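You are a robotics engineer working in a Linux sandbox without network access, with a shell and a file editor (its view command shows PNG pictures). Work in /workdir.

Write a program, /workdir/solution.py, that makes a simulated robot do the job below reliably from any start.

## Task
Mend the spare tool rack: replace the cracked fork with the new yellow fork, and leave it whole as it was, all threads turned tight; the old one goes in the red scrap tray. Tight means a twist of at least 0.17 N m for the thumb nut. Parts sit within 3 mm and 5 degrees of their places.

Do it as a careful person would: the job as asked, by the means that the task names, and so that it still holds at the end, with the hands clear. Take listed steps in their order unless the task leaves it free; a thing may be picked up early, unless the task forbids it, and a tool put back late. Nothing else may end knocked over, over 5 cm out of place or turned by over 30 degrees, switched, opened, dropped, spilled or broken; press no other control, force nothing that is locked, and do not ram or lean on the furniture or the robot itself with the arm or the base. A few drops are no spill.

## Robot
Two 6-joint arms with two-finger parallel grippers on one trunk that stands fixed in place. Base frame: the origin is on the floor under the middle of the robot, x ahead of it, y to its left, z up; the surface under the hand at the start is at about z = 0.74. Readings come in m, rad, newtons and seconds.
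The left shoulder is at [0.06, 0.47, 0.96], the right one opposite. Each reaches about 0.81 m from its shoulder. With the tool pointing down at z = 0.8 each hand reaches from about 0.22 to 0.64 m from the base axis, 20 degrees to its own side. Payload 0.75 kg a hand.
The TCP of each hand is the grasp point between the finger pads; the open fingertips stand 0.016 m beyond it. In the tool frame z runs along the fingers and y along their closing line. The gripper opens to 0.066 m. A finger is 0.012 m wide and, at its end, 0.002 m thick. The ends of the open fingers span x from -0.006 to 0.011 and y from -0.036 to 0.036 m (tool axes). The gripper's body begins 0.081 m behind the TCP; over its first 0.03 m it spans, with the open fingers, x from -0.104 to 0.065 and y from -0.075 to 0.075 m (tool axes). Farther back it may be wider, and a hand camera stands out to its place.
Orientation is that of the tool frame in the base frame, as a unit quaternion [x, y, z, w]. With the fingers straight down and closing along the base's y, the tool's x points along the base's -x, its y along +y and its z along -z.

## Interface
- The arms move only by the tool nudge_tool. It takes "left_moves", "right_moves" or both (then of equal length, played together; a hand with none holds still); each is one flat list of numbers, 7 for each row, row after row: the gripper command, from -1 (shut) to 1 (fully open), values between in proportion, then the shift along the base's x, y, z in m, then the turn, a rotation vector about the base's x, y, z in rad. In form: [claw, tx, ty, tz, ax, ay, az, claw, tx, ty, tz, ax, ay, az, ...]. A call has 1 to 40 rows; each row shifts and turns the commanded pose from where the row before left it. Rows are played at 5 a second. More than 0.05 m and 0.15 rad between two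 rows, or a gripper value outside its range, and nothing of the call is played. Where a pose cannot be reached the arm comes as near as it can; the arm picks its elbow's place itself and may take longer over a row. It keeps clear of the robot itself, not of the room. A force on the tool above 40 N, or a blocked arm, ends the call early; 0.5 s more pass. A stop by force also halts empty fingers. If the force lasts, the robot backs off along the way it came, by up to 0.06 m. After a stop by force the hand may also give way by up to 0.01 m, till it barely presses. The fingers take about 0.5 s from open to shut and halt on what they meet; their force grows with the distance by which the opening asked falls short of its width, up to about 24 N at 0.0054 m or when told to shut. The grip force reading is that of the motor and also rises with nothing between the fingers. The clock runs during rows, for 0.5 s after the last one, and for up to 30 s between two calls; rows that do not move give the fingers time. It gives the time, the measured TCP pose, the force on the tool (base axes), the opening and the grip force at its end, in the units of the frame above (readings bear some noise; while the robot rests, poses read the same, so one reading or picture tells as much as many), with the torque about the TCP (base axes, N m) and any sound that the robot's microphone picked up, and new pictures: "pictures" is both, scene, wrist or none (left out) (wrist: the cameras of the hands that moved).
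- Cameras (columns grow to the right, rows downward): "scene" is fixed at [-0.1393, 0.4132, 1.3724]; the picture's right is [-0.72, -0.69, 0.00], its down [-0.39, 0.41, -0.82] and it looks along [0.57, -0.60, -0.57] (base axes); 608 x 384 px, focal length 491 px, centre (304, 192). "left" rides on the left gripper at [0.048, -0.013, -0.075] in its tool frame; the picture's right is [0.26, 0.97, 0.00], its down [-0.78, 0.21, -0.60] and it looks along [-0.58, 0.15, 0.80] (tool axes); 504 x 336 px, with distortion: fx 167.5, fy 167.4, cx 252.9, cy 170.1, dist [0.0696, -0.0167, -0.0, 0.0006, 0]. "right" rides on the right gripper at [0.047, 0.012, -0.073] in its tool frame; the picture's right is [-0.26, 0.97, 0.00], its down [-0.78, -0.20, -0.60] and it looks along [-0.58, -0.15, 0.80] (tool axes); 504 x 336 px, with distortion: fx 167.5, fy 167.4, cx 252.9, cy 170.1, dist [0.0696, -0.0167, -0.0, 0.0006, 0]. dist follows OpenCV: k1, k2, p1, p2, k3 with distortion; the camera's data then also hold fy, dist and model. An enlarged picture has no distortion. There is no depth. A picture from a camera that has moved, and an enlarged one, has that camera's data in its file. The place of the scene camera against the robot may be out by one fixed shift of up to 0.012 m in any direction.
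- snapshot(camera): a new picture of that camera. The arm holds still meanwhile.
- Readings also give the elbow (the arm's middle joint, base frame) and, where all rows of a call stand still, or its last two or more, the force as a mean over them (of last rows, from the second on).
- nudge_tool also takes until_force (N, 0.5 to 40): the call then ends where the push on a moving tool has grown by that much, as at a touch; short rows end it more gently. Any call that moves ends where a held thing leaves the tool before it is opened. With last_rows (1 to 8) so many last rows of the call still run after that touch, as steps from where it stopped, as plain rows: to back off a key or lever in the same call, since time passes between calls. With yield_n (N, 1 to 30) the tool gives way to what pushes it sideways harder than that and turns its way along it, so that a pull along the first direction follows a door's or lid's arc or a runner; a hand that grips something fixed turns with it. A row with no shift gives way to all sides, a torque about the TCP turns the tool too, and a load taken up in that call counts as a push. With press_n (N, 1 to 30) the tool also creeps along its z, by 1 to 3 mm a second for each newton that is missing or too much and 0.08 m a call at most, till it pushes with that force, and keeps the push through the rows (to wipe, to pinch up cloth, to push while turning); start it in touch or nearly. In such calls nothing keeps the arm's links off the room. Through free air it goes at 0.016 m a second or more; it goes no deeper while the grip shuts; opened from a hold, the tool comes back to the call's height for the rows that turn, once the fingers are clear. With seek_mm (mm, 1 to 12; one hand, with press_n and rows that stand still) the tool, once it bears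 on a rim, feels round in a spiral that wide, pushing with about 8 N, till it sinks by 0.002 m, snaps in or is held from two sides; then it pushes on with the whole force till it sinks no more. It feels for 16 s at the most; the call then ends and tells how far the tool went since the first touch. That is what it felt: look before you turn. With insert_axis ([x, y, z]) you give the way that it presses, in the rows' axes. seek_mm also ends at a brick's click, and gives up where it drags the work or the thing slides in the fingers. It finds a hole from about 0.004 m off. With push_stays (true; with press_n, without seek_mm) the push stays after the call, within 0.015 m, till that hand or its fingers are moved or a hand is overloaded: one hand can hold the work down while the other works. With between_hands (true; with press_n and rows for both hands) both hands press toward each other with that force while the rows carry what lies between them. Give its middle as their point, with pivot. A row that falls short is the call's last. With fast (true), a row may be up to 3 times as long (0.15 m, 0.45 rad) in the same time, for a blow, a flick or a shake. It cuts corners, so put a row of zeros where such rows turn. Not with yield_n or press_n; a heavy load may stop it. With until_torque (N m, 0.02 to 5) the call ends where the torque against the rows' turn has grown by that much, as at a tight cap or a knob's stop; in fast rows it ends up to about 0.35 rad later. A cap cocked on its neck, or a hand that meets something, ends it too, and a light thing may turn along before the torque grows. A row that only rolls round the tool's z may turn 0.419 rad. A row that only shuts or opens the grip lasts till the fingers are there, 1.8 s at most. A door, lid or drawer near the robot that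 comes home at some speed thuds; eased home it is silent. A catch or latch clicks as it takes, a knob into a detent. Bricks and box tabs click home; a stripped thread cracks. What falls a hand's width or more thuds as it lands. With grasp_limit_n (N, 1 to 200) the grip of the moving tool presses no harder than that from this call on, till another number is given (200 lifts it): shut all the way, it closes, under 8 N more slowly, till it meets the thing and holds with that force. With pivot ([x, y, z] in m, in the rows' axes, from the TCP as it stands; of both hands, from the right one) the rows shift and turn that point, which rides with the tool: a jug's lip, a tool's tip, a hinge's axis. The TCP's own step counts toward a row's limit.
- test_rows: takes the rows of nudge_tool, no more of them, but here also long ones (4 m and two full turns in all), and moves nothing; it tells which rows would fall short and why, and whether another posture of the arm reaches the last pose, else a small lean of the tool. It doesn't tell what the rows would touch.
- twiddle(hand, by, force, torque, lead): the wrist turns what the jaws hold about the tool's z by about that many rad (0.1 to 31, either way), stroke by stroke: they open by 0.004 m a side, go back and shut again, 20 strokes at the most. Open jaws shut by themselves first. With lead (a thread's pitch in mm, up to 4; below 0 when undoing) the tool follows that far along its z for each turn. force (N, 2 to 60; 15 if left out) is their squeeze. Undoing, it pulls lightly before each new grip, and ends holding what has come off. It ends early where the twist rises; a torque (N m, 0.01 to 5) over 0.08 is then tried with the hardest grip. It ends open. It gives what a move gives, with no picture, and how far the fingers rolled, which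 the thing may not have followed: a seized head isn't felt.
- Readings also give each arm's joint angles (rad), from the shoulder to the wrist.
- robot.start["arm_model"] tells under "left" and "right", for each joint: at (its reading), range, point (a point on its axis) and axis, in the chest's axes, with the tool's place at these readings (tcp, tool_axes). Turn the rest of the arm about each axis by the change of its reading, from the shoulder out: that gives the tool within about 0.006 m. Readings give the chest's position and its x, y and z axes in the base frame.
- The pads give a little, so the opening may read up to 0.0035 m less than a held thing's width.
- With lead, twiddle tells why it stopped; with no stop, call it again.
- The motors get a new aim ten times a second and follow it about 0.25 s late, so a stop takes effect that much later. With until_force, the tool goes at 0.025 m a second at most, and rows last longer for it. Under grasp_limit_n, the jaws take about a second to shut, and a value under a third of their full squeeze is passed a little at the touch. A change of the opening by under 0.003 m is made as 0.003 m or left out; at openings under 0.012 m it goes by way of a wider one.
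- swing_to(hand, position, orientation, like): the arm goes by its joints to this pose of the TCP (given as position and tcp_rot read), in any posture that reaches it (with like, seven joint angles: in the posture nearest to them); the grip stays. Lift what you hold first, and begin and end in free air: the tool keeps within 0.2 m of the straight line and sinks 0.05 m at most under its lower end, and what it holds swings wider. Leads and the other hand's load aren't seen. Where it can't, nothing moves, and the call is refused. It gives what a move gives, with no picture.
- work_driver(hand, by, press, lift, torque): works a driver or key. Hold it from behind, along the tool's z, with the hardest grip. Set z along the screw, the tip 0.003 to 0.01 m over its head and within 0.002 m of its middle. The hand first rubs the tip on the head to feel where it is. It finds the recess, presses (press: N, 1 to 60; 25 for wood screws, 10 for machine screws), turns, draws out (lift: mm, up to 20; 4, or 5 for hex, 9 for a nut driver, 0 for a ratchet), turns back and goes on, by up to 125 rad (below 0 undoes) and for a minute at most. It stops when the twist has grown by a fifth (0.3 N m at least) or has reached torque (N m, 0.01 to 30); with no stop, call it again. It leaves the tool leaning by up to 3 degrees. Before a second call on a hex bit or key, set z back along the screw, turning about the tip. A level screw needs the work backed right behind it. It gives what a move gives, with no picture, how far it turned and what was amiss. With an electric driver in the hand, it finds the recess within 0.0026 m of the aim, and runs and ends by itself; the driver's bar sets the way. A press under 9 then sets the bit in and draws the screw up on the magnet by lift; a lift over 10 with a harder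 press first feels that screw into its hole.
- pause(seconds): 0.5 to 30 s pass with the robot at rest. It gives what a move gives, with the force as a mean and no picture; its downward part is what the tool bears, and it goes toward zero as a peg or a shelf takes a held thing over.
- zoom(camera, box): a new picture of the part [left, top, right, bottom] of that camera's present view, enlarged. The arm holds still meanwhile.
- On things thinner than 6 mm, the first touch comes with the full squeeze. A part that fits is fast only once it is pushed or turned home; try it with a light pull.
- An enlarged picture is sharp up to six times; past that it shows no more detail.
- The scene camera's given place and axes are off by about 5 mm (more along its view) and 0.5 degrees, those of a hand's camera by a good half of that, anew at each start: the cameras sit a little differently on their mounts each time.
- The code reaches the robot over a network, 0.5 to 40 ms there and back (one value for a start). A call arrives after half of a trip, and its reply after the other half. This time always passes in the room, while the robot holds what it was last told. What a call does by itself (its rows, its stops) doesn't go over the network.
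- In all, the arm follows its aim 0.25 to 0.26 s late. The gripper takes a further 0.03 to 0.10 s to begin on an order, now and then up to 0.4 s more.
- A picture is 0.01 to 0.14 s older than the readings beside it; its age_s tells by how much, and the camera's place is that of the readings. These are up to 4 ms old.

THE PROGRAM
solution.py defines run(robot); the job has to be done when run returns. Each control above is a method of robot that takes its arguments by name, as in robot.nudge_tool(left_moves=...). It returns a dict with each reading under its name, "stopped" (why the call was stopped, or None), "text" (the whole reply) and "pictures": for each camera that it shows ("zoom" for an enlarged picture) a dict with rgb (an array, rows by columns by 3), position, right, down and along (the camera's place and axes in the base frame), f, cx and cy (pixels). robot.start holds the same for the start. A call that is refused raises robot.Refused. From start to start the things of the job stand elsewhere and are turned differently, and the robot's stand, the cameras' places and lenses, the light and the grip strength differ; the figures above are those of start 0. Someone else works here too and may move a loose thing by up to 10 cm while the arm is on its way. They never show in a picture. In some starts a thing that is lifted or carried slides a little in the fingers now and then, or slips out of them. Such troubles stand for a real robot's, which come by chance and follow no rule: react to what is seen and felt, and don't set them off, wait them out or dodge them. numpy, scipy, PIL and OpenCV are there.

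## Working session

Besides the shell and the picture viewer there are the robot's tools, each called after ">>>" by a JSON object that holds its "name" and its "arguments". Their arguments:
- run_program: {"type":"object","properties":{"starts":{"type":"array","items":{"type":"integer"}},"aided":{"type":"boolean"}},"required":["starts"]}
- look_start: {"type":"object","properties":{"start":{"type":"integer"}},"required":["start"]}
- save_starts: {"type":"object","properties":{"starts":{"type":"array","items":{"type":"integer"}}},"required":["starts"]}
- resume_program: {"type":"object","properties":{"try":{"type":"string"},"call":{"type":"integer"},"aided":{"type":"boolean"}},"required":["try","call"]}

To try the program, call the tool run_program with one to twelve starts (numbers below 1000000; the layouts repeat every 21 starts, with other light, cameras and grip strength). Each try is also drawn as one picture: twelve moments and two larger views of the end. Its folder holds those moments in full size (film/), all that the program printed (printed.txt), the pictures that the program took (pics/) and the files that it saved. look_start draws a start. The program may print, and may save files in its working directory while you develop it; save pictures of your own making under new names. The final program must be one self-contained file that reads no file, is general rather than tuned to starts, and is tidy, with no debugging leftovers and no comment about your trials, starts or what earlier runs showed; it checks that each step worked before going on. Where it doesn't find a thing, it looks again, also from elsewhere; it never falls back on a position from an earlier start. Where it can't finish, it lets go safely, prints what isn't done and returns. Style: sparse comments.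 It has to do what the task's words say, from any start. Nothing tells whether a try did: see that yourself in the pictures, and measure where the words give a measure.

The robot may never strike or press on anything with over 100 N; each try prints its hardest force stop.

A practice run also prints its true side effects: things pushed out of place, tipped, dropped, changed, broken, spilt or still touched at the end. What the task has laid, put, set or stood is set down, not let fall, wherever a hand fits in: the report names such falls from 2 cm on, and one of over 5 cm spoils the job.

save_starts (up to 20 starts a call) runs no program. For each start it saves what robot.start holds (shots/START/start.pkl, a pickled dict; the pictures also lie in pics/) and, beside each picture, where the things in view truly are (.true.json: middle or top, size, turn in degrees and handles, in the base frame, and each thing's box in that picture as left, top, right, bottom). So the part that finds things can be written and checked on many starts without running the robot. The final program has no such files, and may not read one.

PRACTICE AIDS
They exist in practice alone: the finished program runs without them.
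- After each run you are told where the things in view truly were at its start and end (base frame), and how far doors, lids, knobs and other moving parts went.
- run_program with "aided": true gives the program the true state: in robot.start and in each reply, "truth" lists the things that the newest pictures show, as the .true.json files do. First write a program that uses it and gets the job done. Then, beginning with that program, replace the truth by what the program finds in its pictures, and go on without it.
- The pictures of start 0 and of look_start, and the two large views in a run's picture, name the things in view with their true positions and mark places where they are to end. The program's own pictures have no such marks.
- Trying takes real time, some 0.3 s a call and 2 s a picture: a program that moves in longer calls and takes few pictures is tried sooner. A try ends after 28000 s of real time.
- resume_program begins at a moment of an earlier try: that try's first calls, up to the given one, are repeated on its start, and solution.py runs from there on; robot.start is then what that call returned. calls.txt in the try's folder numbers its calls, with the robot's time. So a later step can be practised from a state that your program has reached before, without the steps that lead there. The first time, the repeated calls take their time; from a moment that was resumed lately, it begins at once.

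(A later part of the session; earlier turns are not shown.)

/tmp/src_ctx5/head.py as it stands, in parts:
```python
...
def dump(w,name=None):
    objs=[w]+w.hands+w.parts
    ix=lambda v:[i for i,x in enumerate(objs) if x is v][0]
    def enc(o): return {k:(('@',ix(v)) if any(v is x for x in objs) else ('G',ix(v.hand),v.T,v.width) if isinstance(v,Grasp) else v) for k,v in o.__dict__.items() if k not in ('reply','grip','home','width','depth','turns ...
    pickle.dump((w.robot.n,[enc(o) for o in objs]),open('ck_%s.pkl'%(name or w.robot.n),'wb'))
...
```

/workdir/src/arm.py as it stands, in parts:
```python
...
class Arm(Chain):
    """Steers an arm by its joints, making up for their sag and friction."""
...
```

```bash
cd /workdir && sed -n 451,900p src/job.py; cat src/main.py src/dev.py src/head.py src/main_dev.py mk.sh res.py
```

```text
        return False

    def unscrew(self, nut):
        """Turn the nut up its stud until a light pull takes it off."""
        hand, plan, phase, nut.tight = self.worker, nut.stroke, 0, False
        self.note(f'plan {plan}', hand, hand.tip, nut)
        self.reach_nut(nut, plan)
        for _ in range(int(9 * 180 / (plan[2] + plan[3]))):
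            self.wind_back(nut, plan, phase, -1)
            phase, height = 1, hand.tip[2, 3]
            if not self.turn_nut(nut, plan, -1, 1):
                break
            risen = hand.tip[2, 3] - height
            held = Grasp(hand, inv(raised(nut.T, max(risen, 0))) @ hand.tip, nut.width)
            if risen > .003 or nut.T[2, 3] > THREAD_TOP - .0005 and self.comes_off(nut):
                nut.hold = held
                return self.lift(nut)
        self.leave_nut()

    def start_nut(self, nut):
        if nut.mounted:
            return True
        if not self.fetch(nut, self.rack_options(nut)):
            return False
        tilt, azimuth, swing, _ = nut.stroke
        phase, plan = min(1, 30 / swing), (tilt, azimuth, swing, 0)
        self.put_on(nut, THREAD_TOP, np.radians(azimuth + phase * swing) - azimuth_of(nut.hold.T))
        self.screw(nut, THREAD_TOP - .002)
        self.turn_nut(nut, plan, phase, -1)
        self.check_hold(self.worker)
        self.screw(nut, THREAD_TOP - (phase + 1) * swing / 360 * LEAD)
        nut.hold, nut.mounted = None, True
        self.leave_nut()
        return True

    def twist_nut(self, nut, plan):
        """One stroke in short steps, cut short once the twist is past its peak; gives that twist and the phase."""
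        hand, peak = self.worker, 0.
        phases = np.linspace(1, -1, int(plan[2] / 3) + 1)
        for start, end in zip(phases, phases[1:]):
            holds = self.turn_nut(nut, plan, start, end)
            now = hand.torque @ hand.read[:3, 2] / hand.read[2, 2]
            peak = max(peak, now)
            self.note(f'twist {now:.2f}', hand, self.nut_pose(nut, plan, end), nut)
            drift = np.linalg.norm((hand.tip - self.nut_pose(nut, plan, end))[:2, 3])
            if not holds or drift > .005 or peak > 1.5 * TIGHT or peak > max(TIGHT, now + .04):
                break
        hand.relax()
        return peak, end

    def tighten(self, nut):
        if not self.start_nut(nut):
            return False
        plan, phase, firm = nut.stroke, 0, 0
        self.reach_nut(nut, plan)
        while nut.T[2, 3] - (plan[2] + plan[3]) / 180 * LEAD > nut.home[2, 3] + .0004:
            self.wind_back(nut, plan, phase, 1)
            if not self.turn_nut(nut, plan, 1, -1):
                self.leave_nut()
                return False
            phase = -1
        # The twist reads true only while the hand swings about the stud without rolling.
        short = plan[0], plan[1], min(plan[2], 24), 0
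        phase *= plan[2] / short[2]
        for _ in range(20):
            level_grip = self.wind_back(nut, short, phase, 1)
            peak, phase = self.twist_nut(nut, short)
            self.note('true', self.worker, self.worker.tip, nut)
            firm = firm + level_grip if peak > TIGHT else 0
            if firm == 3 or self.worker.width < nut.width - .004:
                break
        self.leave_nut()
        nut.tight = firm == 3
        return nut.tight

    def pull_holder(self):
        hand, holder = self.worker, self.holder
        if not holder.mounted:
            return True
        room = self.room(hand, holder, alone=True)
        options = [holder.grasp(hand, tilt, hand.sign * a) for tilt in (59, 52, 66, 45) for a in (25, 20, 30, 10, 0, 40)]
        score, self.low_grasp = max(((room.rate(hand, [holder.T @ g.T, shift(-.09) @ holder.T @ g.T], .045), g)
                                     for g in options), key=first)
        if not score:
            raise Trouble('the tool holder is out of reach')
        if not holder.hold:
            G = holder.T @ self.low_grasp.T
            self.make_way(hand)
            self.travel(hand, G @ shift(z=-.07), .05)
            self.sight_rack(hand)
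            hand.settle(G @ shift(z=-.025), .002)
            self.sight_rack(hand)
            hand.settle(G)
            if not self.grip_holder(self.low_grasp):
                return False
            self.attach(holder, self.low_grasp)
        G, hand.load = holder.home @ holder.hold.T, HOLDER_WEIGHT
        for force in (0, 3, 6, 10):
            hand.move(shift(-.03) @ G, .004, force=force * hand.base[:3, :3].T @ (-1, 0, 0))
            self.note(f'pull {force}', hand, G, holder)
            self.check_hold(hand)
            if hand.tip[0, 3] < G[0, 3] - .022:
                holder.mounted = False
                hand.move(shift(-.085) @ G, .006)
                self.note('out', hand, G, holder)
                return True
        raise Trouble('the tool holder does not come out')

    def grip_holder(self, grasp):
        hand = grasp.hand
        if abs(hand.grip(0) - grasp.width) < .0035:
            return True
        hand.grip(grasp.opening)
        hand.move(hand.tip @ shift(z=-.06), .01)
        return False

    def glide(self, hand, T):
        """The straight joint path that carries the holder upright to T, or None."""
        path = [hand.joints(G) for G in hand.line(T @ self.holder.hold.T, .008)]
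        if any(q is None for q in path) or abs(np.diff([hand.q] + path, axis=0)).max() > .2:
            return None
        room, load = self.room(hand), points_of(self.held(hand))
        if all(room.clearance(hand, q, hand.width, load) > .008 for q in path[len(path) // 4:]):
            return path

    def offer_holder(self):
        """Bring the holder to where the other hand can bear it."""
        hand, helper = self.worker, self.helper
        places = [shift(x, -helper.sign * y, .01) @ turn(z=np.radians(hand.sign * a))
                  for y in np.arange(0, .25, .03) for x in (-.17, -.2) for a in (0, 20, -20, 40, 60)]
        for T in sorted(places, key=lambda T: round(max(self.lever(helper, T), .54), 2)):
            path = self.glide(hand, T)
            if path and self.knob_grasp(T, path[-1])[0] > .7:
                done = hand.follow(path)
                self.check_hold(hand)
                self.inspect(self.holder)
                return done
        raise Trouble('there is no room to hand the tool holder over')

    def knob_grasp(self, T, worker_at=None):
        hand = self.helper
        room = self.room(hand, self.holder, other_at=worker_at)
        inward = apply(hand.base, hand.shoulder) - T[:3, 3]
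        azimuth = np.degrees(np.arctan2(-inward[1], -inward[0]))
        options = [inv(T) @ tool(apply(T, (0, 0, KNOB_Z)), azimuth + a * hand.sign, tilt) @ shift(z=.009)
                   for tilt in (30, 38, 22) for a in (0, 20, -20, 40, -40)]
        return max(((room.rate(hand, [T @ G, T @ G @ shift(z=-.06)], .04), Grasp(hand, G, .0105)) for G in options), key=first)

    def hand_over(self, hand):
        holder, giver = self.holder, self.other(hand)
        if holder.hand is hand:
            return True
        score, grasp = (1, self.low_grasp) if hand is self.worker else self.knob_grasp(holder.pose)
        if not score:
            raise Trouble('the other hand does not reach the tool holder')
        self.travel(hand, holder.pose @ grasp.T @ shift(z=-.06), grasp.opening + .008)
        self.look(hand)
        for back in (.025, 0):
            self.check_hold(giver)
            T, share = self.measure(hand, holder, HANGING)
            T = T if share > .4 else holder.pose
            hand.settle(T @ grasp.T @ shift(z=-back), .0012)
        self.note('true at', hand, T @ grasp.T, holder)
        if not self.grip_holder(grasp):
            return False
        self.note('true gripped', hand, T @ grasp.T, holder)
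        giver.load, hand.load = 0., HOLDER_WEIGHT
        hand.relax()
        self.release(holder)
        holder.T = T
        self.attach(holder, grasp)
        self.meeting = hand.tip
        giver.grip(giver.width + .008)
        giver.move(giver.tip @ shift(z=-.07), .008)
        self.check_hold(hand)
        self.note('true handed', hand, T @ grasp.T, holder)
        return True

    def hold_aside(self):
        hand = self.helper
        room, load = self.room(hand, alone=True), points_of(self.held(hand))
        places = [shift(x, self.middle - hand.sign * y, .02) for y in np.arange(.4, .1, -.02) for x in (-.17, -.2, -.14)]
        for place in sorted(places, key=lambda T: round(max(self.lever(hand, T), .55), 2)):
            T = shift(*(place - self.holder.pose)[:3, 3]) @ hand.tip
            if place[1, 3] < .29 + self.middle and room.rate(hand, [T], hand.width) >= 1 \
                    and room.distance(apply(T, load)).min() > .02:
                self.travel(hand, T)
                self.note('parked', hand, T, self.holder)
                return True
        raise Trouble('there is no room to hold the tool holder aside')

    def bring_holder(self):
        if self.holder.hand is self.helper:
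            self.make_way(self.helper)
            self.travel(self.helper, self.meeting)
        return self.hand_over(self.worker)

    def hang_holder(self):
        """Slide the holder between the fork's prongs until they bear it."""
        hand, holder = self.worker, self.holder
        at = lambda x, z=0.: shift(x, 0, .0015 + z) @ holder.hold.T
        self.make_way(hand)
        self.inspect(holder, False)
        hand.move(at(-.15, .005), .008)
        self.note('true', hand, at(-.15, .005), holder)
        for z in np.array([0, 0, 0, 1, -1, 0, 1, -1, 2, -2, 3, -3]) * MM:
            hand.settle(at(-.125, z), .002)
            self.check_hold(hand)
            self.sight_rack(hand)
            self.inspect(holder)
            hand.settle(at(-.11, z), .0006)
            self.note('true before', hand, at(-.11, z), holder)
            for x in (-.1, -.091, -.083):
                hand.move(at(x, z), .004)
                self.check_hold(hand)
                self.note(f'true {x}', hand, at(x, z), holder)
            self.inspect(holder)
            if holder.pose[0, 3] > -.09 and abs(holder.pose[2, 3]) < .004 and holder.pose[2, 2] > .99:
                hand.load = 0.
                self.release(holder)
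                holder.T = shift(holder.T[0, 3])
                hand.grip(.05)
                hand.move(hand.tip @ shift(z=-.06), .008)
                self.note('true back', hand, hand.tip, holder)
                return True
            hand.move(at(-.125, z), .004)
        raise Trouble('the tool holder does not go between the prongs')

    def push_holder(self):
        """Push the holder past the fork's noses by its flange, slantwise down so that its front edge does not dig in."""
        hand, holder = self.worker, self.holder
        at = lambda x: tool((x - FLAT, 0, .0105), 0, 58)
        x, force = holder.T[0, 3] - .006, 0
        self.travel(hand, at(x) @ shift(z=-.035), .012)
        self.sight_rack(hand)
        hand.settle(at(x), .001)
        while force < (4 if x > SEAT_X - .008 else 14) and x < SEAT_X + .002:
            hand.move(at(x + .0025), .003, force=force * hand.base[:3, :3].T @ (1, 0, -.5))
            self.note(f'push {force}', hand, at(x), holder)
            last, x = x, hand.tip[0, 3] + FLAT
            force += 1.5 * (x < last + .001)
        hand.relax()
        holder.T = shift(min(x, SEAT_X))
        hand.move(hand.tip @ shift(z=-.03), .005)

    def holder_yaw(self, hand):
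        """How far the holder is turned, by the straight edge that the flat gives to the top of its flange."""
        view = self.close_up(hand, [(HOLDER[1], self.holder.T)], .004)
        r, y = np.meshgrid(np.arange(FLAT - .003, FLAT + .003, .0002), np.linspace(-.009, .009, 37))
        strip, back, edge = np.stack([-r, y, np.full_like(r, .012)], -1), inv(hand.tip @ hand.mount) @ self.holder.T, {}
        for a in np.arange(-50, 50.1, .5):
            uv = view.project(apply(back @ turn(z=np.radians(a)), strip))
            profile = map_coordinates(view.bright, uv.T[::-1], order=1, mode='nearest').mean(1)
            edge[a] = (profile[:-2] - profile[2:]).max()
        return max(edge, key=edge.get)

    def seat_holder(self):
        """True once the holder is seen in its seat and turned as it was; else pushes it home or turns it."""
        hand, holder = self.worker, self.holder
        room = self.room(hand, holder, alone=True)
        at = lambda tilt, azimuth, back=0.: tool(apply(holder.T, (0, 0, .04)), azimuth, tilt) @ shift(z=.004 - back)
        tilt, azimuth = max(product((25, 32, 40), np.array([15, 30, 0]) * hand.sign), key=lambda way: room.rate(
            hand, [at(way[0], way[1] + a, back) for a in (-15, 15) for back in (0, .05)], .04))
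        self.make_way(hand)
        self.travel(hand, at(tilt, azimuth, .05), .04)
        self.sight_rack(hand)
        for x in (holder.T[0, 3], SEAT_X, -.066, -.075, -.084):
            holder.T = shift(x)
            T, share = self.measure(hand, holder, IN_FORK)
            if share > .5:
                break
        else:
            raise Trouble('the tool holder is not seen in the fork')
        holder.T = shift(*T[:2, 3])
        if holder.T[0, 3] < SEAT_X - .002:
            self.push_holder()
            return False
        yaw = self.holder_yaw(hand)
        self.note(f'true yaw {yaw}', hand, hand.tip, holder)
        holder.mounted = abs(yaw) < 2.2
        if not holder.mounted:
            half = np.clip(yaw / 2, -15, 15)
            hand.move(at(tilt, azimuth + half, .02), .008)
            hand.settle(at(tilt, azimuth + half))
            hand.grip(0)
            hand.move(at(tilt, azimuth - half), .001)
            hand.relax()
            hand.grip(.04)
            hand.move(at(tilt, azimuth - half, .05), .008)
        return holder.mounted

    def return_holder(self):
        for step in (self.bring_holder, self.hang_holder, self.seat_holder):
            self.persist(step)

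    def lay_holder(self):
        """Stand the holder on a clear part of the table and let it over, turning in the fingers, until it lies."""
        hand, holder = self.holder.hand, self.holder
        if not hand:
            return
        things = Room([item for item in self.items(lambda p: not p.hold) if item[0] is not TABLE_TOP])
        room, length = self.room(hand), holder.hold.T[2, 3] + .075
        for x, y, a in product((-.13, -.17, -.21, -.07, -.01), np.arange(-.44, .44, .02) * hand.sign, (60, 90, 30, 0)):
            foot = shift(x, y + self.middle, TABLE_Z) @ turn(z=np.radians(a * hand.sign))
            grips = [apply(foot @ turn(y=-t), (0, 0, length)) for t in np.linspace(0, np.arccos(.024 / length), 16)]
            arc = [tool(p, a * hand.sign, np.degrees(np.arccos(-hand.tip[2, 2]))) for p in grips]
            axis = np.linspace(foot[:3, 3], grips[-1], 8)
            if things.distance(axis).min() > .03 and (axis[:, :2] > (-.22, -.44)).all() \
                    and axis[:, 1].max() < .31 + self.middle and room.rate(hand, arc[::5], hand.width) > .3:
                self.make_way(hand)
                self.travel(hand, raised(arc[0], .015))
                self.lower(hand, hand.tip, .015)
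                hand.load /= 2
                hand.follow(hand.path(arc[1:]))
                hand.load = 0.
                self.release(holder)
                holder.T = None
                return hand.move(raised(hand.tip, .06), .01)

    def tray_place(self, grasp, room=None, leans=(0, 12, -12)):
        """Where the cracked fork goes in the tray; if that is far off, it is let down on its near edge first."""
        room = room or self.room(grasp.hand, self.old, alone=not self.held(self.other(grasp.hand)))
        middle = shift(-points_of(self.old.items())[:, 0].mean())
        places = [self.tray.T @ shift(z=.002 + .032 * abs(lean)) @ turn(x=lean) @ turn(z=np.radians(a + b)) @ middle
                  for lean in np.radians(leans) for b in (0, 10, -10) for a in (0, 180)]
        return max(((min(self.ease(T, grasp, room), .55), T) for T in places), key=first)

    def tray_options(self, hands):
        rooms = {hand: self.room(hand, self.old, alone=True) for hand in hands}
        grasps = self.any_grasps(self.old, hands)[:70 * len(hands)]
        return [grasp for grasp in grasps if self.tray_place(grasp, rooms[grasp.hand], [0])[0] > .5]

    def scrapped(self):
        if self.old.hold or self.old.T is None or self.tray.T is None:
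            return False
        return (abs(apply(inv(self.tray.T) @ self.old.T, OLD_FORK.verts)[:, :2]) < (.079, .061)).all()

    def discard(self):
        old, tray = self.old, self.tray
        if self.scrapped():
            return True
        if not old.hold and not self.fetch(old, self.tray_options(self.free_hands())):
            return False
        hand = old.hand
        score, T = self.tray_place(old.hold)
        if not score:
            self.park(old, self.tray_options(self.hands))
            return False
        self.make_way(hand)
        self.travel(hand, raised(self.aim(old, T), .05))
        self.sight(hand, tray)
        if not self.set_down(old, self.tray_place(old.hold)[1]):
            raise Lost(tray)
        self.sight(hand, tray)
        return self.scrapped()

    def put_away(self):
        """Take the cracked fork to the tray, or else to the table until a hand that reaches the tray is free."""
        if self.old.hold and self.tray_place(self.old.hold)[0] > .5:
            return self.discard()
        return self.park(self.old, self.tray_options(self.hands))

    def prepare(self):
        for hand in self.hands:
            hand.swing(hand.solve(stand_by(hand)))
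        for hand in self.hands:
            self.find_rack(hand)
            self.survey(hand, 5)
            self.withdraw(hand)
        self.assign_hands()
        for part in (self.tray, self.new):
            self.search(self.free_hands(), part)

    def mend(self):
        self.prepare()
        self.persist(self.stage, self.new, self.rack_options(self.new))
        self.persist(self.pull_holder)
        self.persist(self.offer_holder)
        self.persist(self.hand_over, self.helper)
        self.persist(self.hold_aside)
        for part in (*self.nuts, self.strip, self.old):
            self.persist(self.dismount, part)
        self.persist(self.mount, self.new)
        self.persist(self.mount, self.strip)
        for nut in self.nuts:
            self.persist(self.tighten, nut)
        self.return_holder()
        self.persist(self.discard)
        for hand in self.hands:
            self.withdraw(hand)

    def clear(self, hand):
        part = self.in_hand(hand)
        if part and not part.mounted:
            self.lower(hand, hand.tip, .2)
            self.release(part)
        self.back_off(hand)
        self.withdraw(hand)

    def give_up(self):
        """Put down what is held, the holder into the fork if that is clamped, and take the hands away."""
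        loose = [part for part in self.parts if part.hold and not part.mounted]
        steps = [(self.persist, self.park, part) for part in loose if part is not self.holder]
        if self.holder in loose:
            steps += [(self.return_holder,)] * any(nut.tight for nut in self.nuts) + [(self.lay_holder,)]
        for step, *arguments in steps + [(self.clear, hand) for hand in (self.worker, self.helper) if hand]:
            try:
                step(*arguments)
            except Exception as trouble:
                print(trouble)

    def undone(self):
        states = {'the cracked fork is not in the scrap tray': self.scrapped(),
                  'the new fork is not on the rack': self.new.mounted,
                  'the clamp strip is not in its place': self.strip.mounted,
                  'the thumb nuts are not both tight': all(nut.tight for nut in self.nuts),
                  'the tool holder is not in its seat': self.holder.mounted}
        return [what for what, done in states.items() if not done]

    def note(self, *arguments):
        pass
from job import *


def run(robot):
    job = Job(robot)
    try:
        job.mend()
    except Exception as trouble:
        print(f'Giving up: {trouble}')
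        job.give_up()
    print('Not done: ' + '; '.join(job.undone()) if job.undone() else 'The rack is mended.')
class Dev(Job):
    def note(self,what,hand,G,part):
        s='%3d %5.0f %-9s %s w%.1f'%(self.robot.n,self.robot.t,what,off(hand,G),hand.width*1000)
        if what.split()[0] in TRUE and getattr(self,'rack',None) is not None:
            self.robot.snapshot(camera=hand.name); c={'cracked fork':(-.018,0,.0045),'new fork':(-.018,0,.0045),'clamp strip':(0,0,.004),'thumb nut':(0,0,.007),'tool holder':(0,0,.004)}[part.name]
            P=part.pose@shift(*c); s+=' | %s | %s'%(fmt(P),tru(self,{'new fork':'yellow fork'}.get(part.name,part.name),P[:3,3],.03))
        print(s)
    def persist(self,step,*a):
        t=time.process_time(); name=step.__name__+'_'+'_'.join(getattr(x,'name','').split(' ')[0] for x in a[:1])
        print('=== %s call %d t %.0f'%(name,self.robot.n,self.robot.t)); dump(self,'%d_%s'%(self.robot.n,name)); super().persist(step,*a)
    def keep(self,hand,part=None,T=None):
        items=self.items(lambda p:p is not part)+(part.items(T) if part else [])+[(m,hand.tip@L) for m,L in fingers(hand.width)]
        CAMS[self.robot.n]=(hand.tip@hand.mount,[(REG[id(m)],L) for m,L in items],hand.tip); pickle.dump(CAMS,open('cams.pkl','wb'))
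    def spot(self,hand,part,view):
        ok=super().spot(hand,part,view); print('    spot',self.robot.n,part.name,ok and fmt(part.T)); self.keep(hand); return ok
    def measure(self,hand,part,*a,**k):
        T,share=super().measure(hand,part,*a,**k); self.keep(hand,part,T); print('    measure',self.robot.n,part.name,'%.2f'%share,fmt(inv(part.pose@part.grip)@T@part.grip)); return T,share
    def look(self,hand,least=.5):
        T=hand.tip; share=hand.locate(self.items(lambda p: p.mounted), self.held(hand), least=least); self.keep(hand); print('    look',self.robot.n,'%.2f'%share,off(hand,T)); return share>least
CAMS={}; REG={id(eval(k)):k for k in 'FORK OLD_FORK STRIP NUT STUD RAIL BASE TABLE_TOP'.split()+['HOLDER[%d]'%i for i in range(len(HOLDER))]+['TRAY[%d]'%i for i in range(5)]+['FINGERS[%d][%d]'%(s,i) for s in(-1,1) for i in range(3)]}
TRUE={'held','lies','pulled','out','parked','down','over','probe','seat','true'}
import builtins, traceback
LOG=[]
def print(*a,**k):
    s=' '.join(str(x) for x in a); LOG.append(s); open('log.txt','a').write(s+'\n')
def run(robot):
    t=time.process_time()
    try: main(robot)
    except Exception as e: print(traceback.format_exc()); LOG.append(repr(e))
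    builtins.print(LOG[-1][:200],'| cpu',int(time.process_time()-t))
import base64, pickle, time, zlib
np.set_printoptions(precision=1, suppress=True, linewidth=170)
def fmt(T):
    v=untwist(T); return '%s %s'%(v[:3]*1000, np.degrees(v[3:]))
def off(a,T):
    return '%s %s'%((a.tip[:3,3]-T[:3,3])*1000, np.degrees(untwist(a.tip@inv(T))[3:]))
class Spy:
    def __init__(self,robot,n=0):
        self.r,self.start,self.Refused,self.n,self.t,self.truth=robot,robot.start,robot.Refused,n,0,{}
        self.last=robot.start
    def __getattr__(self,k):
        def f(**a):
            self.n+=1; r=getattr(self.r,k)(**a); self.t=r.get('time_s',self.t); self.last=r
            if 'sound' in r['text'] or 'heard' in r['text']: print('   SOUND',self.n,[l for l in r['text'].split('\n') if 'sound' in l or 'heard' in l])
            return r
        return f
def truerack(robot):
    f=[t for t in robot.start.get('truth',[]) if t['name']=='cracked fork']
    return pose(None,f[0]['centre'])@turn(z=np.radians(f[0]['yaw']-90))@shift(.018,0,-.004) if f else None
def tru(w,name,near=None,r=.05):
    out=[]
    if getattr(w,'rack',None) is None: return out
    for t in w.robot.last.get('truth',[]):
        if 'centre' not in t: continue
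        c=apply(inv(w.rack),t['centre'])
        if name in t['name'] and (near is None or np.linalg.norm(c[:2]-near[:2])<r):
            out.append('%s yaw %.0f tilt %s'%(c*1000,(t['yaw']-np.degrees(np.arctan2(w.rack[1,0],w.rack[0,0]))-90+180)%360-180,t['tilt']))
    return out
PLAIN=(int,float,bool,str,np.ndarray,np.generic,tuple,dict,type(None))
def dump(w,name=None):
    objs=[w]+w.hands+w.parts
    ix=lambda v:[i for i,x in enumerate(objs) if x is v][0]
    def enc(o): return {k:(('@',ix(v)) if any(v is x for x in objs) else ('G',ix(v.hand),v.T,v.width) if isinstance(v,Grasp) else v) for k,v in o.__dict__.items() if k not in ('reply','grip','home','width','depth','turns','height') and (isinstance(v,PLAIN) or any(v is x for x in objs))}
    pickle.dump((w.robot.n,[enc(o) for o in objs]),open('ck_%s.pkl'%(name or w.robot.n),'wb'))
def restore(cls,robot,blob):
    n,st=pickle.loads(zlib.decompress(base64.b64decode(blob)))
    spy=Spy(robot,n); fake=dict(robot.start); z=dict(rgb=np.zeros((8,8,3),np.uint8),f=1,cx=1,cy=1,right=[1,0,0],down=[0,1,0],along=[0,0,1],position=[0,0,0])
    fake['pictures']={'left':z,'right':z}
    if 'left_position' not in fake: fake.update(robot.pause(seconds=.5)); fake['pictures']={'left':z,'right':z}; spy.n+=1
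    spy.start=fake; w=cls(spy); objs=[w]+w.hands+w.parts
    for o,d in zip(objs,st):
        for k,v in d.items():
            tag=v[0] if isinstance(v,tuple) and v and isinstance(v[0],str) else None
            setattr(o,k,objs[v[1]] if tag=='@' else Grasp(objs[v[1]],*v[2:]) if tag=='G' else v)
    for h in w.hands: h.note(fake)
    for h in w.hands: h.swing(h.q-h.lag(h.q,0))
    return w
def main(robot):
    w=Dev(Spy(robot)); w.rack=truerack(robot)
    try: w.mend()
    except Exception as e:
        print(traceback.format_exc()); why=repr(e); w.give_up(); print('FAILED',why,w.undone(),w.robot.n,w.robot.t)
    else: print('DONE',w.undone(),w.robot.n,w.robot.t)
python3 build.py vis model arm eye find plan world job head src/dev.py ${1:-/tmp/main.py} && python3 -c "import solution"
import sys,glob,base64,zlib,os,pickle
d=glob.glob(f'runs/{sys.argv[1]}*')[0]; raw=open(f'{d}/ck_{sys.argv[2]}.pkl','rb').read()
print(os.path.basename(d),'call',pickle.loads(raw)[0])
open('/tmp/blob.py','w').write('BLOB="%s"\n'%base64.b64encode(zlib.compress(raw)).decode())
os.system('python3 build.py vis model arm eye find plan world job head src/dev.py /tmp/blob.py /tmp/main.py && python3 -c "import solution"')
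```

```bash
cd /workdir; ls runs | tail -15; ls runs/033_start105 | head -50; head -c 1500 runs/033_start105/calls.txt
```

```text
032_start106
032_start110
032_start111
033_start100
033_start101
033_start102
033_start103
033_start104
033_start105
033_start106
033_start107
033_start108
033_start109
033_start110
033_start111
calls.txt
cams.pkl
ck_100_hand_over_left.pkl
ck_1059_tighten_thumb.pkl
ck_117_hold_aside_.pkl
ck_120_dismount_thumb.pkl
ck_1393_bring_holder_.pkl
ck_1417_hang_holder_.pkl
ck_1443_seat_holder_.pkl
ck_1488_discard_.pkl
ck_288_dismount_thumb.pkl
ck_42_stage_new.pkl
ck_449_dismount_clamp.pkl
ck_495_dismount_cracked.pkl
ck_732_mount_new.pkl
ck_782_mount_clamp.pkl
ck_81_pull_holder_.pkl
ck_838_tighten_thumb.pkl
ck_98_offer_holder_.pkl
film
film.png
log.txt
pics
printed.txt
solution.py
1 1.5 s swing_to
2 2.9 s swing_to
3 4.4 s swing_to
4 4.4 s zoom
5 4.5 s zoom
6 10.0 s nudge_tool
7 10.0 s zoom
8 16.6 s nudge_tool
9 16.7 s zoom
10 23.3 s nudge_tool
11 23.4 s zoom
12 28.6 s nudge_tool
13 28.6 s zoom
14 35.3 s nudge_tool
15 35.3 s zoom
16 44.0 s nudge_tool
17 45.5 s swing_to
18 45.6 s zoom
19 45.7 s zoom
20 50.6 s nudge_tool
21 50.6 s zoom
22 57.5 s nudge_tool
23 57.5 s zoom
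24 63.8 s nudge_tool
25 63.9 s zoom
26 67.5 s nudge_tool
27 67.6 s zoom
28 72.6 s nudge_tool
29 72.6 s zoom
30 80.0 s nudge_tool
31 91.5 s nudge_tool
32 92.3 s nudge_tool
33 92.3 s zoom
34 95.8 s nudge_tool
35 96.6 s nudge_tool
36 96.6 s zoom
37 102.3 s nudge_tool
38 103.0 s nudge_tool
39 103.1 s zoom
40 109.5 s nudge_tool
41 110.3 s nudge_tool
42 110.3 s zoom
43 118.8 s nudge_tool
44 125.0 s nudge_tool
45 126.5 s nudge_tool
46 126.5 s zoom
47 128.4 s nudge_tool
48 129.2 s nudge_tool
49 129.2 s zoom
50 131.6 s nudge_tool
51 132.9 s nudge_tool
52 133.0 s zoom
53 134.8 s nudge_tool
54 136.4 s nudge_tool
55 137.9 s nudge_tool
56 139.5 s nudge_tool
57 141.2 s nudge_tool
58 141.3 s snapshot
59 142.6 s nudge_tool
60 143.6 s nudge_tool
61 145.1 s nudge_tool
62 145.2 s zoom
63 145.3 s snapshot
64 156.3 s nudge_tool
65 159.5 s nudge_tool
66 159.5 s zoom
67 161.5 s nudge_tool
68 162.9 s nudge_tool
69 164.2 s nudge_tool
70 165.6 s nudge_tool
71 166.9 s nudge_tool
72 168.3 s nudge_tool
73 169.8 s nudge_tool
74 171.1 s nudge_tool
75 172.5 s nudge_tool
76 174.0 s nudge_tool
77 174.8 s nudge_tool
78 175
```

```bash
cd /workdir && awk '/=== dismount_cracked/,/=== mount_new/' runs/033_start105/log.txt | cut -c1-210 | head -90
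```

```text
=== dismount_cracked call 495 t 1126
    look 499 0.84 [ 0.1 -0.   0.1] [-0.1 -0.1 -0.1]
    look 502 0.80 [ 0.1 -0.   0.3] [-0.1 -0.1  0. ]
    look 508 0.76 [ 0.1 -0.1  0.3] [ 0. -0.  0.]
515  1160 down      [2.2 1.6 6.4] [ 0.5 -0.7  0.2] w66.0 | [-18.    0.    4.5] [0. 0. 0.] | ['[-18.  -1.   4.] yaw 1 tilt 0']
    look 520 0.75 [ 0.4 -0.   0.2] [-0.1 -0.   0. ]
    look 527 0.73 [0.4 0.1 0.4] [-0. -0. -0.]
536  1189 down      [2.8 2.9 5.8] [ 0.3 -1.   0.5] w66.0 | [-18.    0.    4.5] [0. 0. 0.] | ['[-18.  -1.   5.] yaw 1 tilt 0']
    look 541 0.74 [ 0.2 -0.   0.2] [-0.1 -0.1  0.1]
    look 548 0.74 [ 0.2 -0.2  0.4] [-0.1 -0.   0. ]
557  1218 down      [2.7 3.3 6.1] [ 0.4 -1.1  0.5] w66.0 | [-18.    0.    4.5] [0. 0. 0.] | ['[-18.  -1.   5.] yaw 1 tilt 0']
    look 562 0.75 [ 0.5 -0.2  0.2] [-0.2 -0.1  0. ]
    look 567 0.74 [0.  0.  0.3] [-0.  -0.1  0.1]
576  1244 down      [2.7 3.7 6.4] [ 1.  -0.7  0.1] w66.0 | [-18.    0.    4.5] [0. 0. 0.] | ['[-18.  -1.   4.] yaw 1 tilt 0']
    look 581 0.73 [ 0.3 -0.1  0.3] [-0.1 -0.   0. ]
    look 588 0.76 [ 0.5 -0.1 -0. ] [-0. -0.  0.]
597  1273 down      [1.8 2.1 5.8] [ 0.2 -0.6  0.2] w66.0 | [-18.    0.    4.5] [0. 0. 0.] | ['[-18.  -1.   5.] yaw 1 tilt 0']
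    look 602 0.74 [ 0.3 -0.   0.4] [-0.  0. -0.]
    look 609 0.74 [ 0.4 -0.2  0.3] [-0. -0. -0.]
618  1302 down      [2.5 2.2 2.1] [ 0.6 -0.4  0.2] w66.0 | [-18.    0.    4.5] [0. 0. 0.] | ['[-18.   0.   4.] yaw 1 tilt 0']
right hand: stopped in row 1 (right hand): the held thing left the tool; the commanded pose is now the measured one
the fingers do not get hold of the cracked fork
    look 630 0.75 [0.  0.6 0.4] [ 0.  -0.  -0.1]
    look 632 0.73 [0.1 0.5 0.2] [-0.  -0.1  0. ]
    look 635 0.64 [ 0.1 -0.4  0.2] [-0.  -0.1  0. ]
    look 639 0.59 [ 0.4 -0.2  0.4] [-0.1 -0.1  0.1]
    look 646 0.50 [0.1 0.2 0.3] [-0.1 -0.   0.1]
655  1359 down      [ 2.9 -0.5  5.1] [ 0.3 -0.6  0.2] w65.5 | [-18.    0.    4.5] [0. 0. 0.] | ['[-18.   1.   6.] yaw -1 tilt 3']
    look 660 0.58 [0.3 0.1 0.4] [ 0.  -0.1  0. ]
    look 667 0.51 [ 0.3 -0.1  0.3] [-0.1 -0.   0. ]
676  1387 down      [-0.4  0.4  5.2] [ 0.  -0.1  0.4] w65.0 | [-18.    0.    4.5] [0. 0. 0.] | ['[-18.   1.   5.] yaw -1 tilt 0']
    look 681 0.60 [ 0.1 -0.1  0.1] [-0.1 -0.1 -0.1]
    look 688 0.52 [ 0.3 -0.2  0.1] [-0.  -0.1 -0. ]
697  1416 down      [0.1 0.3 3.1] [ 0.2 -0.1  0.4] w66.0 | [-18.    0.    4.5] [0. 0. 0.] | ['[-18.   1.   4.] yaw -2 tilt 0']
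701  1421 lift      [-0.5  0.2 13.5] [ 0.1 -0.   0.4] w63.0
702  1423 lift      [-1.  -0.2 18.5] [-0.2 -0.   0.5] w63.0
703  1425 lift      [-0.9 -0.5 28.5] [-0.2  0.2 -0.2] w63.0
704  1427 lift      [-1.  -0.3 34.8] [-0.2  0.1  0.3] w63.0
    measure 705 cracked fork 0.97 [ 0.2  0.1 -1.2] [ 0.1  0.6 -0.2]
705  1427 held      [-0.8 -0.6 35.1] [-0.2  0.1  0.4] w63.0 | [-18.6  -0.8  38.5] [-0.1  0.7  0.2] | ['[-19.  -1.  40.] yaw 0 tilt 0']
    measure 711 scrap tray 1.00 [0.  1.9 6.4] [-0.1 -0.4  0.2]
    measure 713 cracked fork 0.90 [ 0.2 -0.   0.3] [ 0.1 -0.4  0. ]
726  1474 set True  [ 0.7  0.  -4.5] [-0.   0.2 -0. ] w63.0
    measure 730 cracked fork 0.94 [ 1.6 -0.5  0.9] [-0.   0.   0.4]
730  1479 lies      [ 0.4  0.4 44.9] [-0.2  0.2  0.2] w66.0 | [-116.5 -278.4  -97.6] [   0.    0. -180.] | ['[-114. -280.  -97.] yaw -179 tilt 0']
    measure 732 scrap tray 1.00 [0.3 0.1 0.2] [-0. -0. -0.]
=== mount_new call 732 t 1479
```

```bash
cd /workdir && cat >> src/dev.py <<'EOF'
def _wrap():
    follow,play,swing=Arm.follow,Arm.play,Arm.swing
    def rec(**k): pickle.dump(k,open('servo.pkl','ab'))
    def f(self,path,*a,**k): self._aim=(np.array(path),k); r=follow(self,path,*a,**k); self._aim=None; return r
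    def p(self,steps,**k):
        q0,c0,tr=self.q.copy(),self.cmd.copy(),self.trim.copy(); r=play(self,steps,**k)
        rec(n=self.rig.robot.n,t=self.rig.robot.t,name=self.name,q0=q0,c0=c0,trim=tr,steps=np.array([s[0] for s in steps]),q=self.q.copy(),cmd=self.cmd.copy(),aim=getattr(self,'_aim',None),ok=r,load=self.load,force=self.force,width=self.width,text=self.rig.robot.last['text'][:300],tip=self.tip); return r
    def s(self,q):
        q0,c0=self.q.copy(),self.cmd.copy(); swing(self,q); rec(n=self.rig.robot.n,t=self.rig.robot.t,name=self.name,q0=q0,c0=c0,q=self.q.copy(),cmd=self.cmd.copy(),swing=True)
    Arm.follow,Arm.play,Arm.swing=f,p,s
_wrap()
EOF
sed -i "s/if k not in ('reply',/if k not in ('_aim','reply',/" src/head.py
cat /tmp/t5.py; cat src/ovl.py src/mock.py; cat pic.py; cat logsum.py
```

```text
import sys; sys.path.insert(0,'src')
from ovl import *
from job import *
from mock import fmt
import pickle,glob
for run,calls in (('033_start102',(40,383,385,387)),('033_start108',(50,53,57,61,64))):
    get=views(run)
    cks=sorted(glob.glob(f'runs/{run}/ck_*'))
    if cks: print(pickle.load(open(cks[0],'rb'))[1][0]['orange'])
    for call in calls:
        v,C,items,tip,n=get(call)
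        items=[(m,L) for m,L in items if not (m.look==YELLOW and L[2,3]<-.05)]
        hid=[i for i in items if i[0].look!=TABLE]
        for score,T in candidates(v,C,[(FORK,np.eye(4))],TABLE_Z,TABLE_AREA,np.radians(np.arange(0,360,5)),hid)[:1]:
            G,share,_=fit([(v,C)],[(FORK,np.eye(4))],T,spread_of(.008,.008,.002,.01,.01,.08),items,(10,6,3))
            uv=v.project(apply(inv(C)@G,[(-.02,0.02,.009)]))[0].astype(int)
            print(run,n,'%.2f %.2f'%(score,share),fmt(G),'red %.3f'%redness(v,C,G), v.rgb[np.clip(uv[1],0,v.h-1),np.clip(uv[0],0,v.w-1)], '%.2f'%v.yellow[np.clip(uv[1],0,v.h-1),np.clip(uv[0],0,v.w-1)])
import sys,glob,pickle
from dbg import *
def views(run):
    d=glob.glob(f'runs/{run}*')[0]; calls=[l.split() for l in open(d+'/calls.txt')]
    zs=[int(c[0]) for c in calls if c[3]=='zoom']; fs=sorted(glob.glob(d+'/pics/*_zoom.png'),key=lambda f:int(f.split('/')[-1].split('_')[0]))
    files=dict(zip(zs[len(zs)-len(fs):],fs)); cams=pickle.load(open(d+'/cams.pkl','rb'))
    def get(n):
        n=min((k for k in cams if k in files),key=lambda k:abs(k-n)); C,items,tip=cams[n]
        return load(files[n]),C,[(eval(k),L) for k,L in items],tip,n
    return get
import sys,json,pickle,time; sys.path.insert(0,'src')
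from job import *
np.set_printoptions(precision=1,suppress=True,linewidth=170)
def truth(s):
    out=[]
    for c in ('scene','left','right'): out+=json.load(open(f'shots/{s}/pics/000_{c}.true.json'))['things']
    f=[t for t in out if t['name']=='cracked fork'][0]; P=lambda f:pose(None,f['centre'])@turn(z=np.radians(f['yaw']-90))@shift(.018,0,-.004)
    n=[t for t in out if t['name']=='yellow fork' and t['centre'][2]<.8]
    return P(f),(inv(P(f))@P(n[0]) if n else None)
class R:
    def __init__(s,st): s.start=pickle.load(open(f'shots/{st}/start.pkl','rb'))
def make(s,cls=Job):
    w=cls(R(s)); rack,new=truth(s)
    for h in w.hands: h.base=inv(rack); h.q=h.solve(tool((.26,-.36*h.sign,1.08),0,10)); h.cmd=h.q.copy(); h.read=h.fk(h.q)
    w.new.T=None if new is None else level(new,TABLE_Z); w.tray.T=shift(-.097,-.283,TABLE_Z); w.assign_hands(); return w
def load_ck(run,name,start,cls=Job):
    import glob
    n,st=pickle.load(open(glob.glob(f'runs/{run}*')[0]+f'/ck_{name}.pkl','rb')); w=cls(R(start)); objs=[w]+w.hands+w.parts
    for o,d in zip(objs,st):
        for k,v in d.items():
            tag=v[0] if isinstance(v,tuple) and v and isinstance(v[0],str) else None
            setattr(o,k,objs[v[1]] if tag=='@' else Grasp(objs[v[1]],*v[2:]) if tag=='G' else v)
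    return w
def fmt(T):
    v=untwist(T); return '%s %s'%(v[:3]*1000, np.degrees(v[3:]))
import sys,glob
from mont import mont
run,cols,scale=sys.argv[1],int(sys.argv[2]),float(sys.argv[3]); d=glob.glob(f'runs/{run}*')[0]
calls=[l.split() for l in open(d+'/calls.txt')]
zs=[int(c[0]) for c in calls if c[3] in('zoom',)]; fs=sorted(glob.glob(d+'/pics/*_zoom.png'),key=lambda f:int(f.split('/')[-1].split('_')[0]))
zs=zs[len(zs)-len(fs):]
pick=[min(zip(zs,fs),key=lambda p:abs(p[0]-int(n))) for n in sys.argv[4:]]
print([(z,f.split('/')[-1]) for z,f in pick]); mont([f for _,f in pick],'pics/a.png',cols,scale)
import sys,glob,re
for d in sorted(glob.glob(f'runs/{sys.argv[1]}*')):
    try: L=open(d+'/log.txt').read().split('\n')
    except OSError: continue
    steps=[(m.group(1),int(m.group(2))) for l in L if (m:=re.match(r'=== (\w+) call (\d+)',l))]
    end=[l for l in L if l.startswith(('DONE','FAILED'))]
    n=int(end[0].split()[-2]) if end else 0
    short=lambda s:''.join(w[:3] for w in s.split('_'))
    print(d[5:],' '.join(f'{short(a)}:{(steps[i+1][1] if i+1<len(steps) else n)-b}' for i,(a,b) in enumerate(steps)),end[0][:70] if end else '')
    call=0
    for l in L:
        m=re.match(r' *(\d+) +\d+ ',l)
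        if m: call=m.group(1)
        elif l and not re.match(r'( |===|DONE|FAILED|Traceback|During|<run)',l) or 'SOUND' in l: print('     ',call,re.sub(r' \(the readings.*|; the commanded.*|stopped in | \(\w+ hand\)','',l)[:100])
```

```bash
cd /workdir && grep -h -A3 "spot" runs/033_start102/log.txt | head -30 | cut -c1-150; echo; grep -h "spot" runs/033_start108/log.txt | head -30| cut -c1-150; cat runs/033_start111/log.txt | cut -c1-200 | head -30; cat runs/033_start111/calls.txt | head -40
```

```text
    spot 34 scrap tray [ -97.4 -286.5 -105. ] [0. 0. 0.]
    spot 37 scrap tray [ -95.  -279.7 -105. ] [  0.    0.  178.1]
    spot 40 new fork [-136.7   44.9 -105. ] [  -0.    -0.  -130.6]
=== stage_new call 40 t 97
    measure 45 new fork 0.91 [-3.7 -1.5 -1. ] [-0.2 -0.2  0.1]
    measure 48 new fork 0.89 [-0.1  0.  -0.2] [-0. -0.  0.]
--
    spot 383 new fork False
    spot 385 new fork False
    spot 387 new fork False
    spot 389 new fork False
    spot 392 new fork False
    spot 395 new fork False
    spot 398 new fork False
    spot 401 new fork False
    spot 403 new fork False
    spot 405 new fork False
    spot 407 new fork False
    spot 410 new fork False
    spot 412 new fork False
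    spot 415 new fork False
    spot 417 new fork False
    spot 419 new fork False
    spot 422 new fork False
    spot 424 new fork False
    spot 426 new fork False
Traceback (most recent call last):
  File "solution.py", line 1970, in main
    try: w.mend()
--

    spot 33 scrap tray False
    spot 36 scrap tray False
    spot 40 scrap tray False
    spot 44 scrap tray [-100.6 -280.7 -105. ] [0.  0.  0.7]
    spot 47 scrap tray [ -99.1 -281.4 -105. ] [  0.   0. 178.]
    spot 50 new fork False
    spot 53 new fork False
    spot 57 new fork False
    spot 61 new fork False
    spot 64 new fork False
    spot 68 new fork False
    spot 71 new fork False
    spot 75 new fork False
    spot 78 new fork False
    spot 81 new fork False
    spot 86 new fork False
    spot 90 new fork False
    spot 93 new fork False
    spot 97 new fork False
    spot 100 new fork False
    spot 103 new fork False
    spot 107 new fork False
    spot 110 new fork False
    spot 113 new fork False
Traceback (most recent call last):
  File "solution.py", line 1970, in main
    try: w.mend()
         ~~~~~~^^
  File "solution.py", line 1840, in mend
    self.prepare()
    ~~~~~~~~~~~~^^
  File "solution.py", line 1832, in prepare
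    self.find_rack(hand)
    ~~~~~~~~~~~~~~^^^^^^
  File "solution.py", line 943, in find_rack
    raise Trouble(f'the {hand.name} camera does not find the rack with its cracked fork')
<run_path>.Trouble: the left camera does not find the rack with its cracked fork

FAILED Trouble('the left camera does not find the rack with its cracked fork') ['the cracked fork is not in the scrap tray', 'the new fork is not on the rack'] 13 16.8
1 2.0 s swing_to
2 3.3 s swing_to
3 4.7 s swing_to
4 4.7 s zoom
5 4.8 s zoom
6 8.0 s swing_to
7 8.0 s zoom
8 10.8 s swing_to
9 10.8 s zoom
10 13.9 s swing_to
11 13.9 s zoom
12 16.8 s swing_to
13 16.8 s zoom
```

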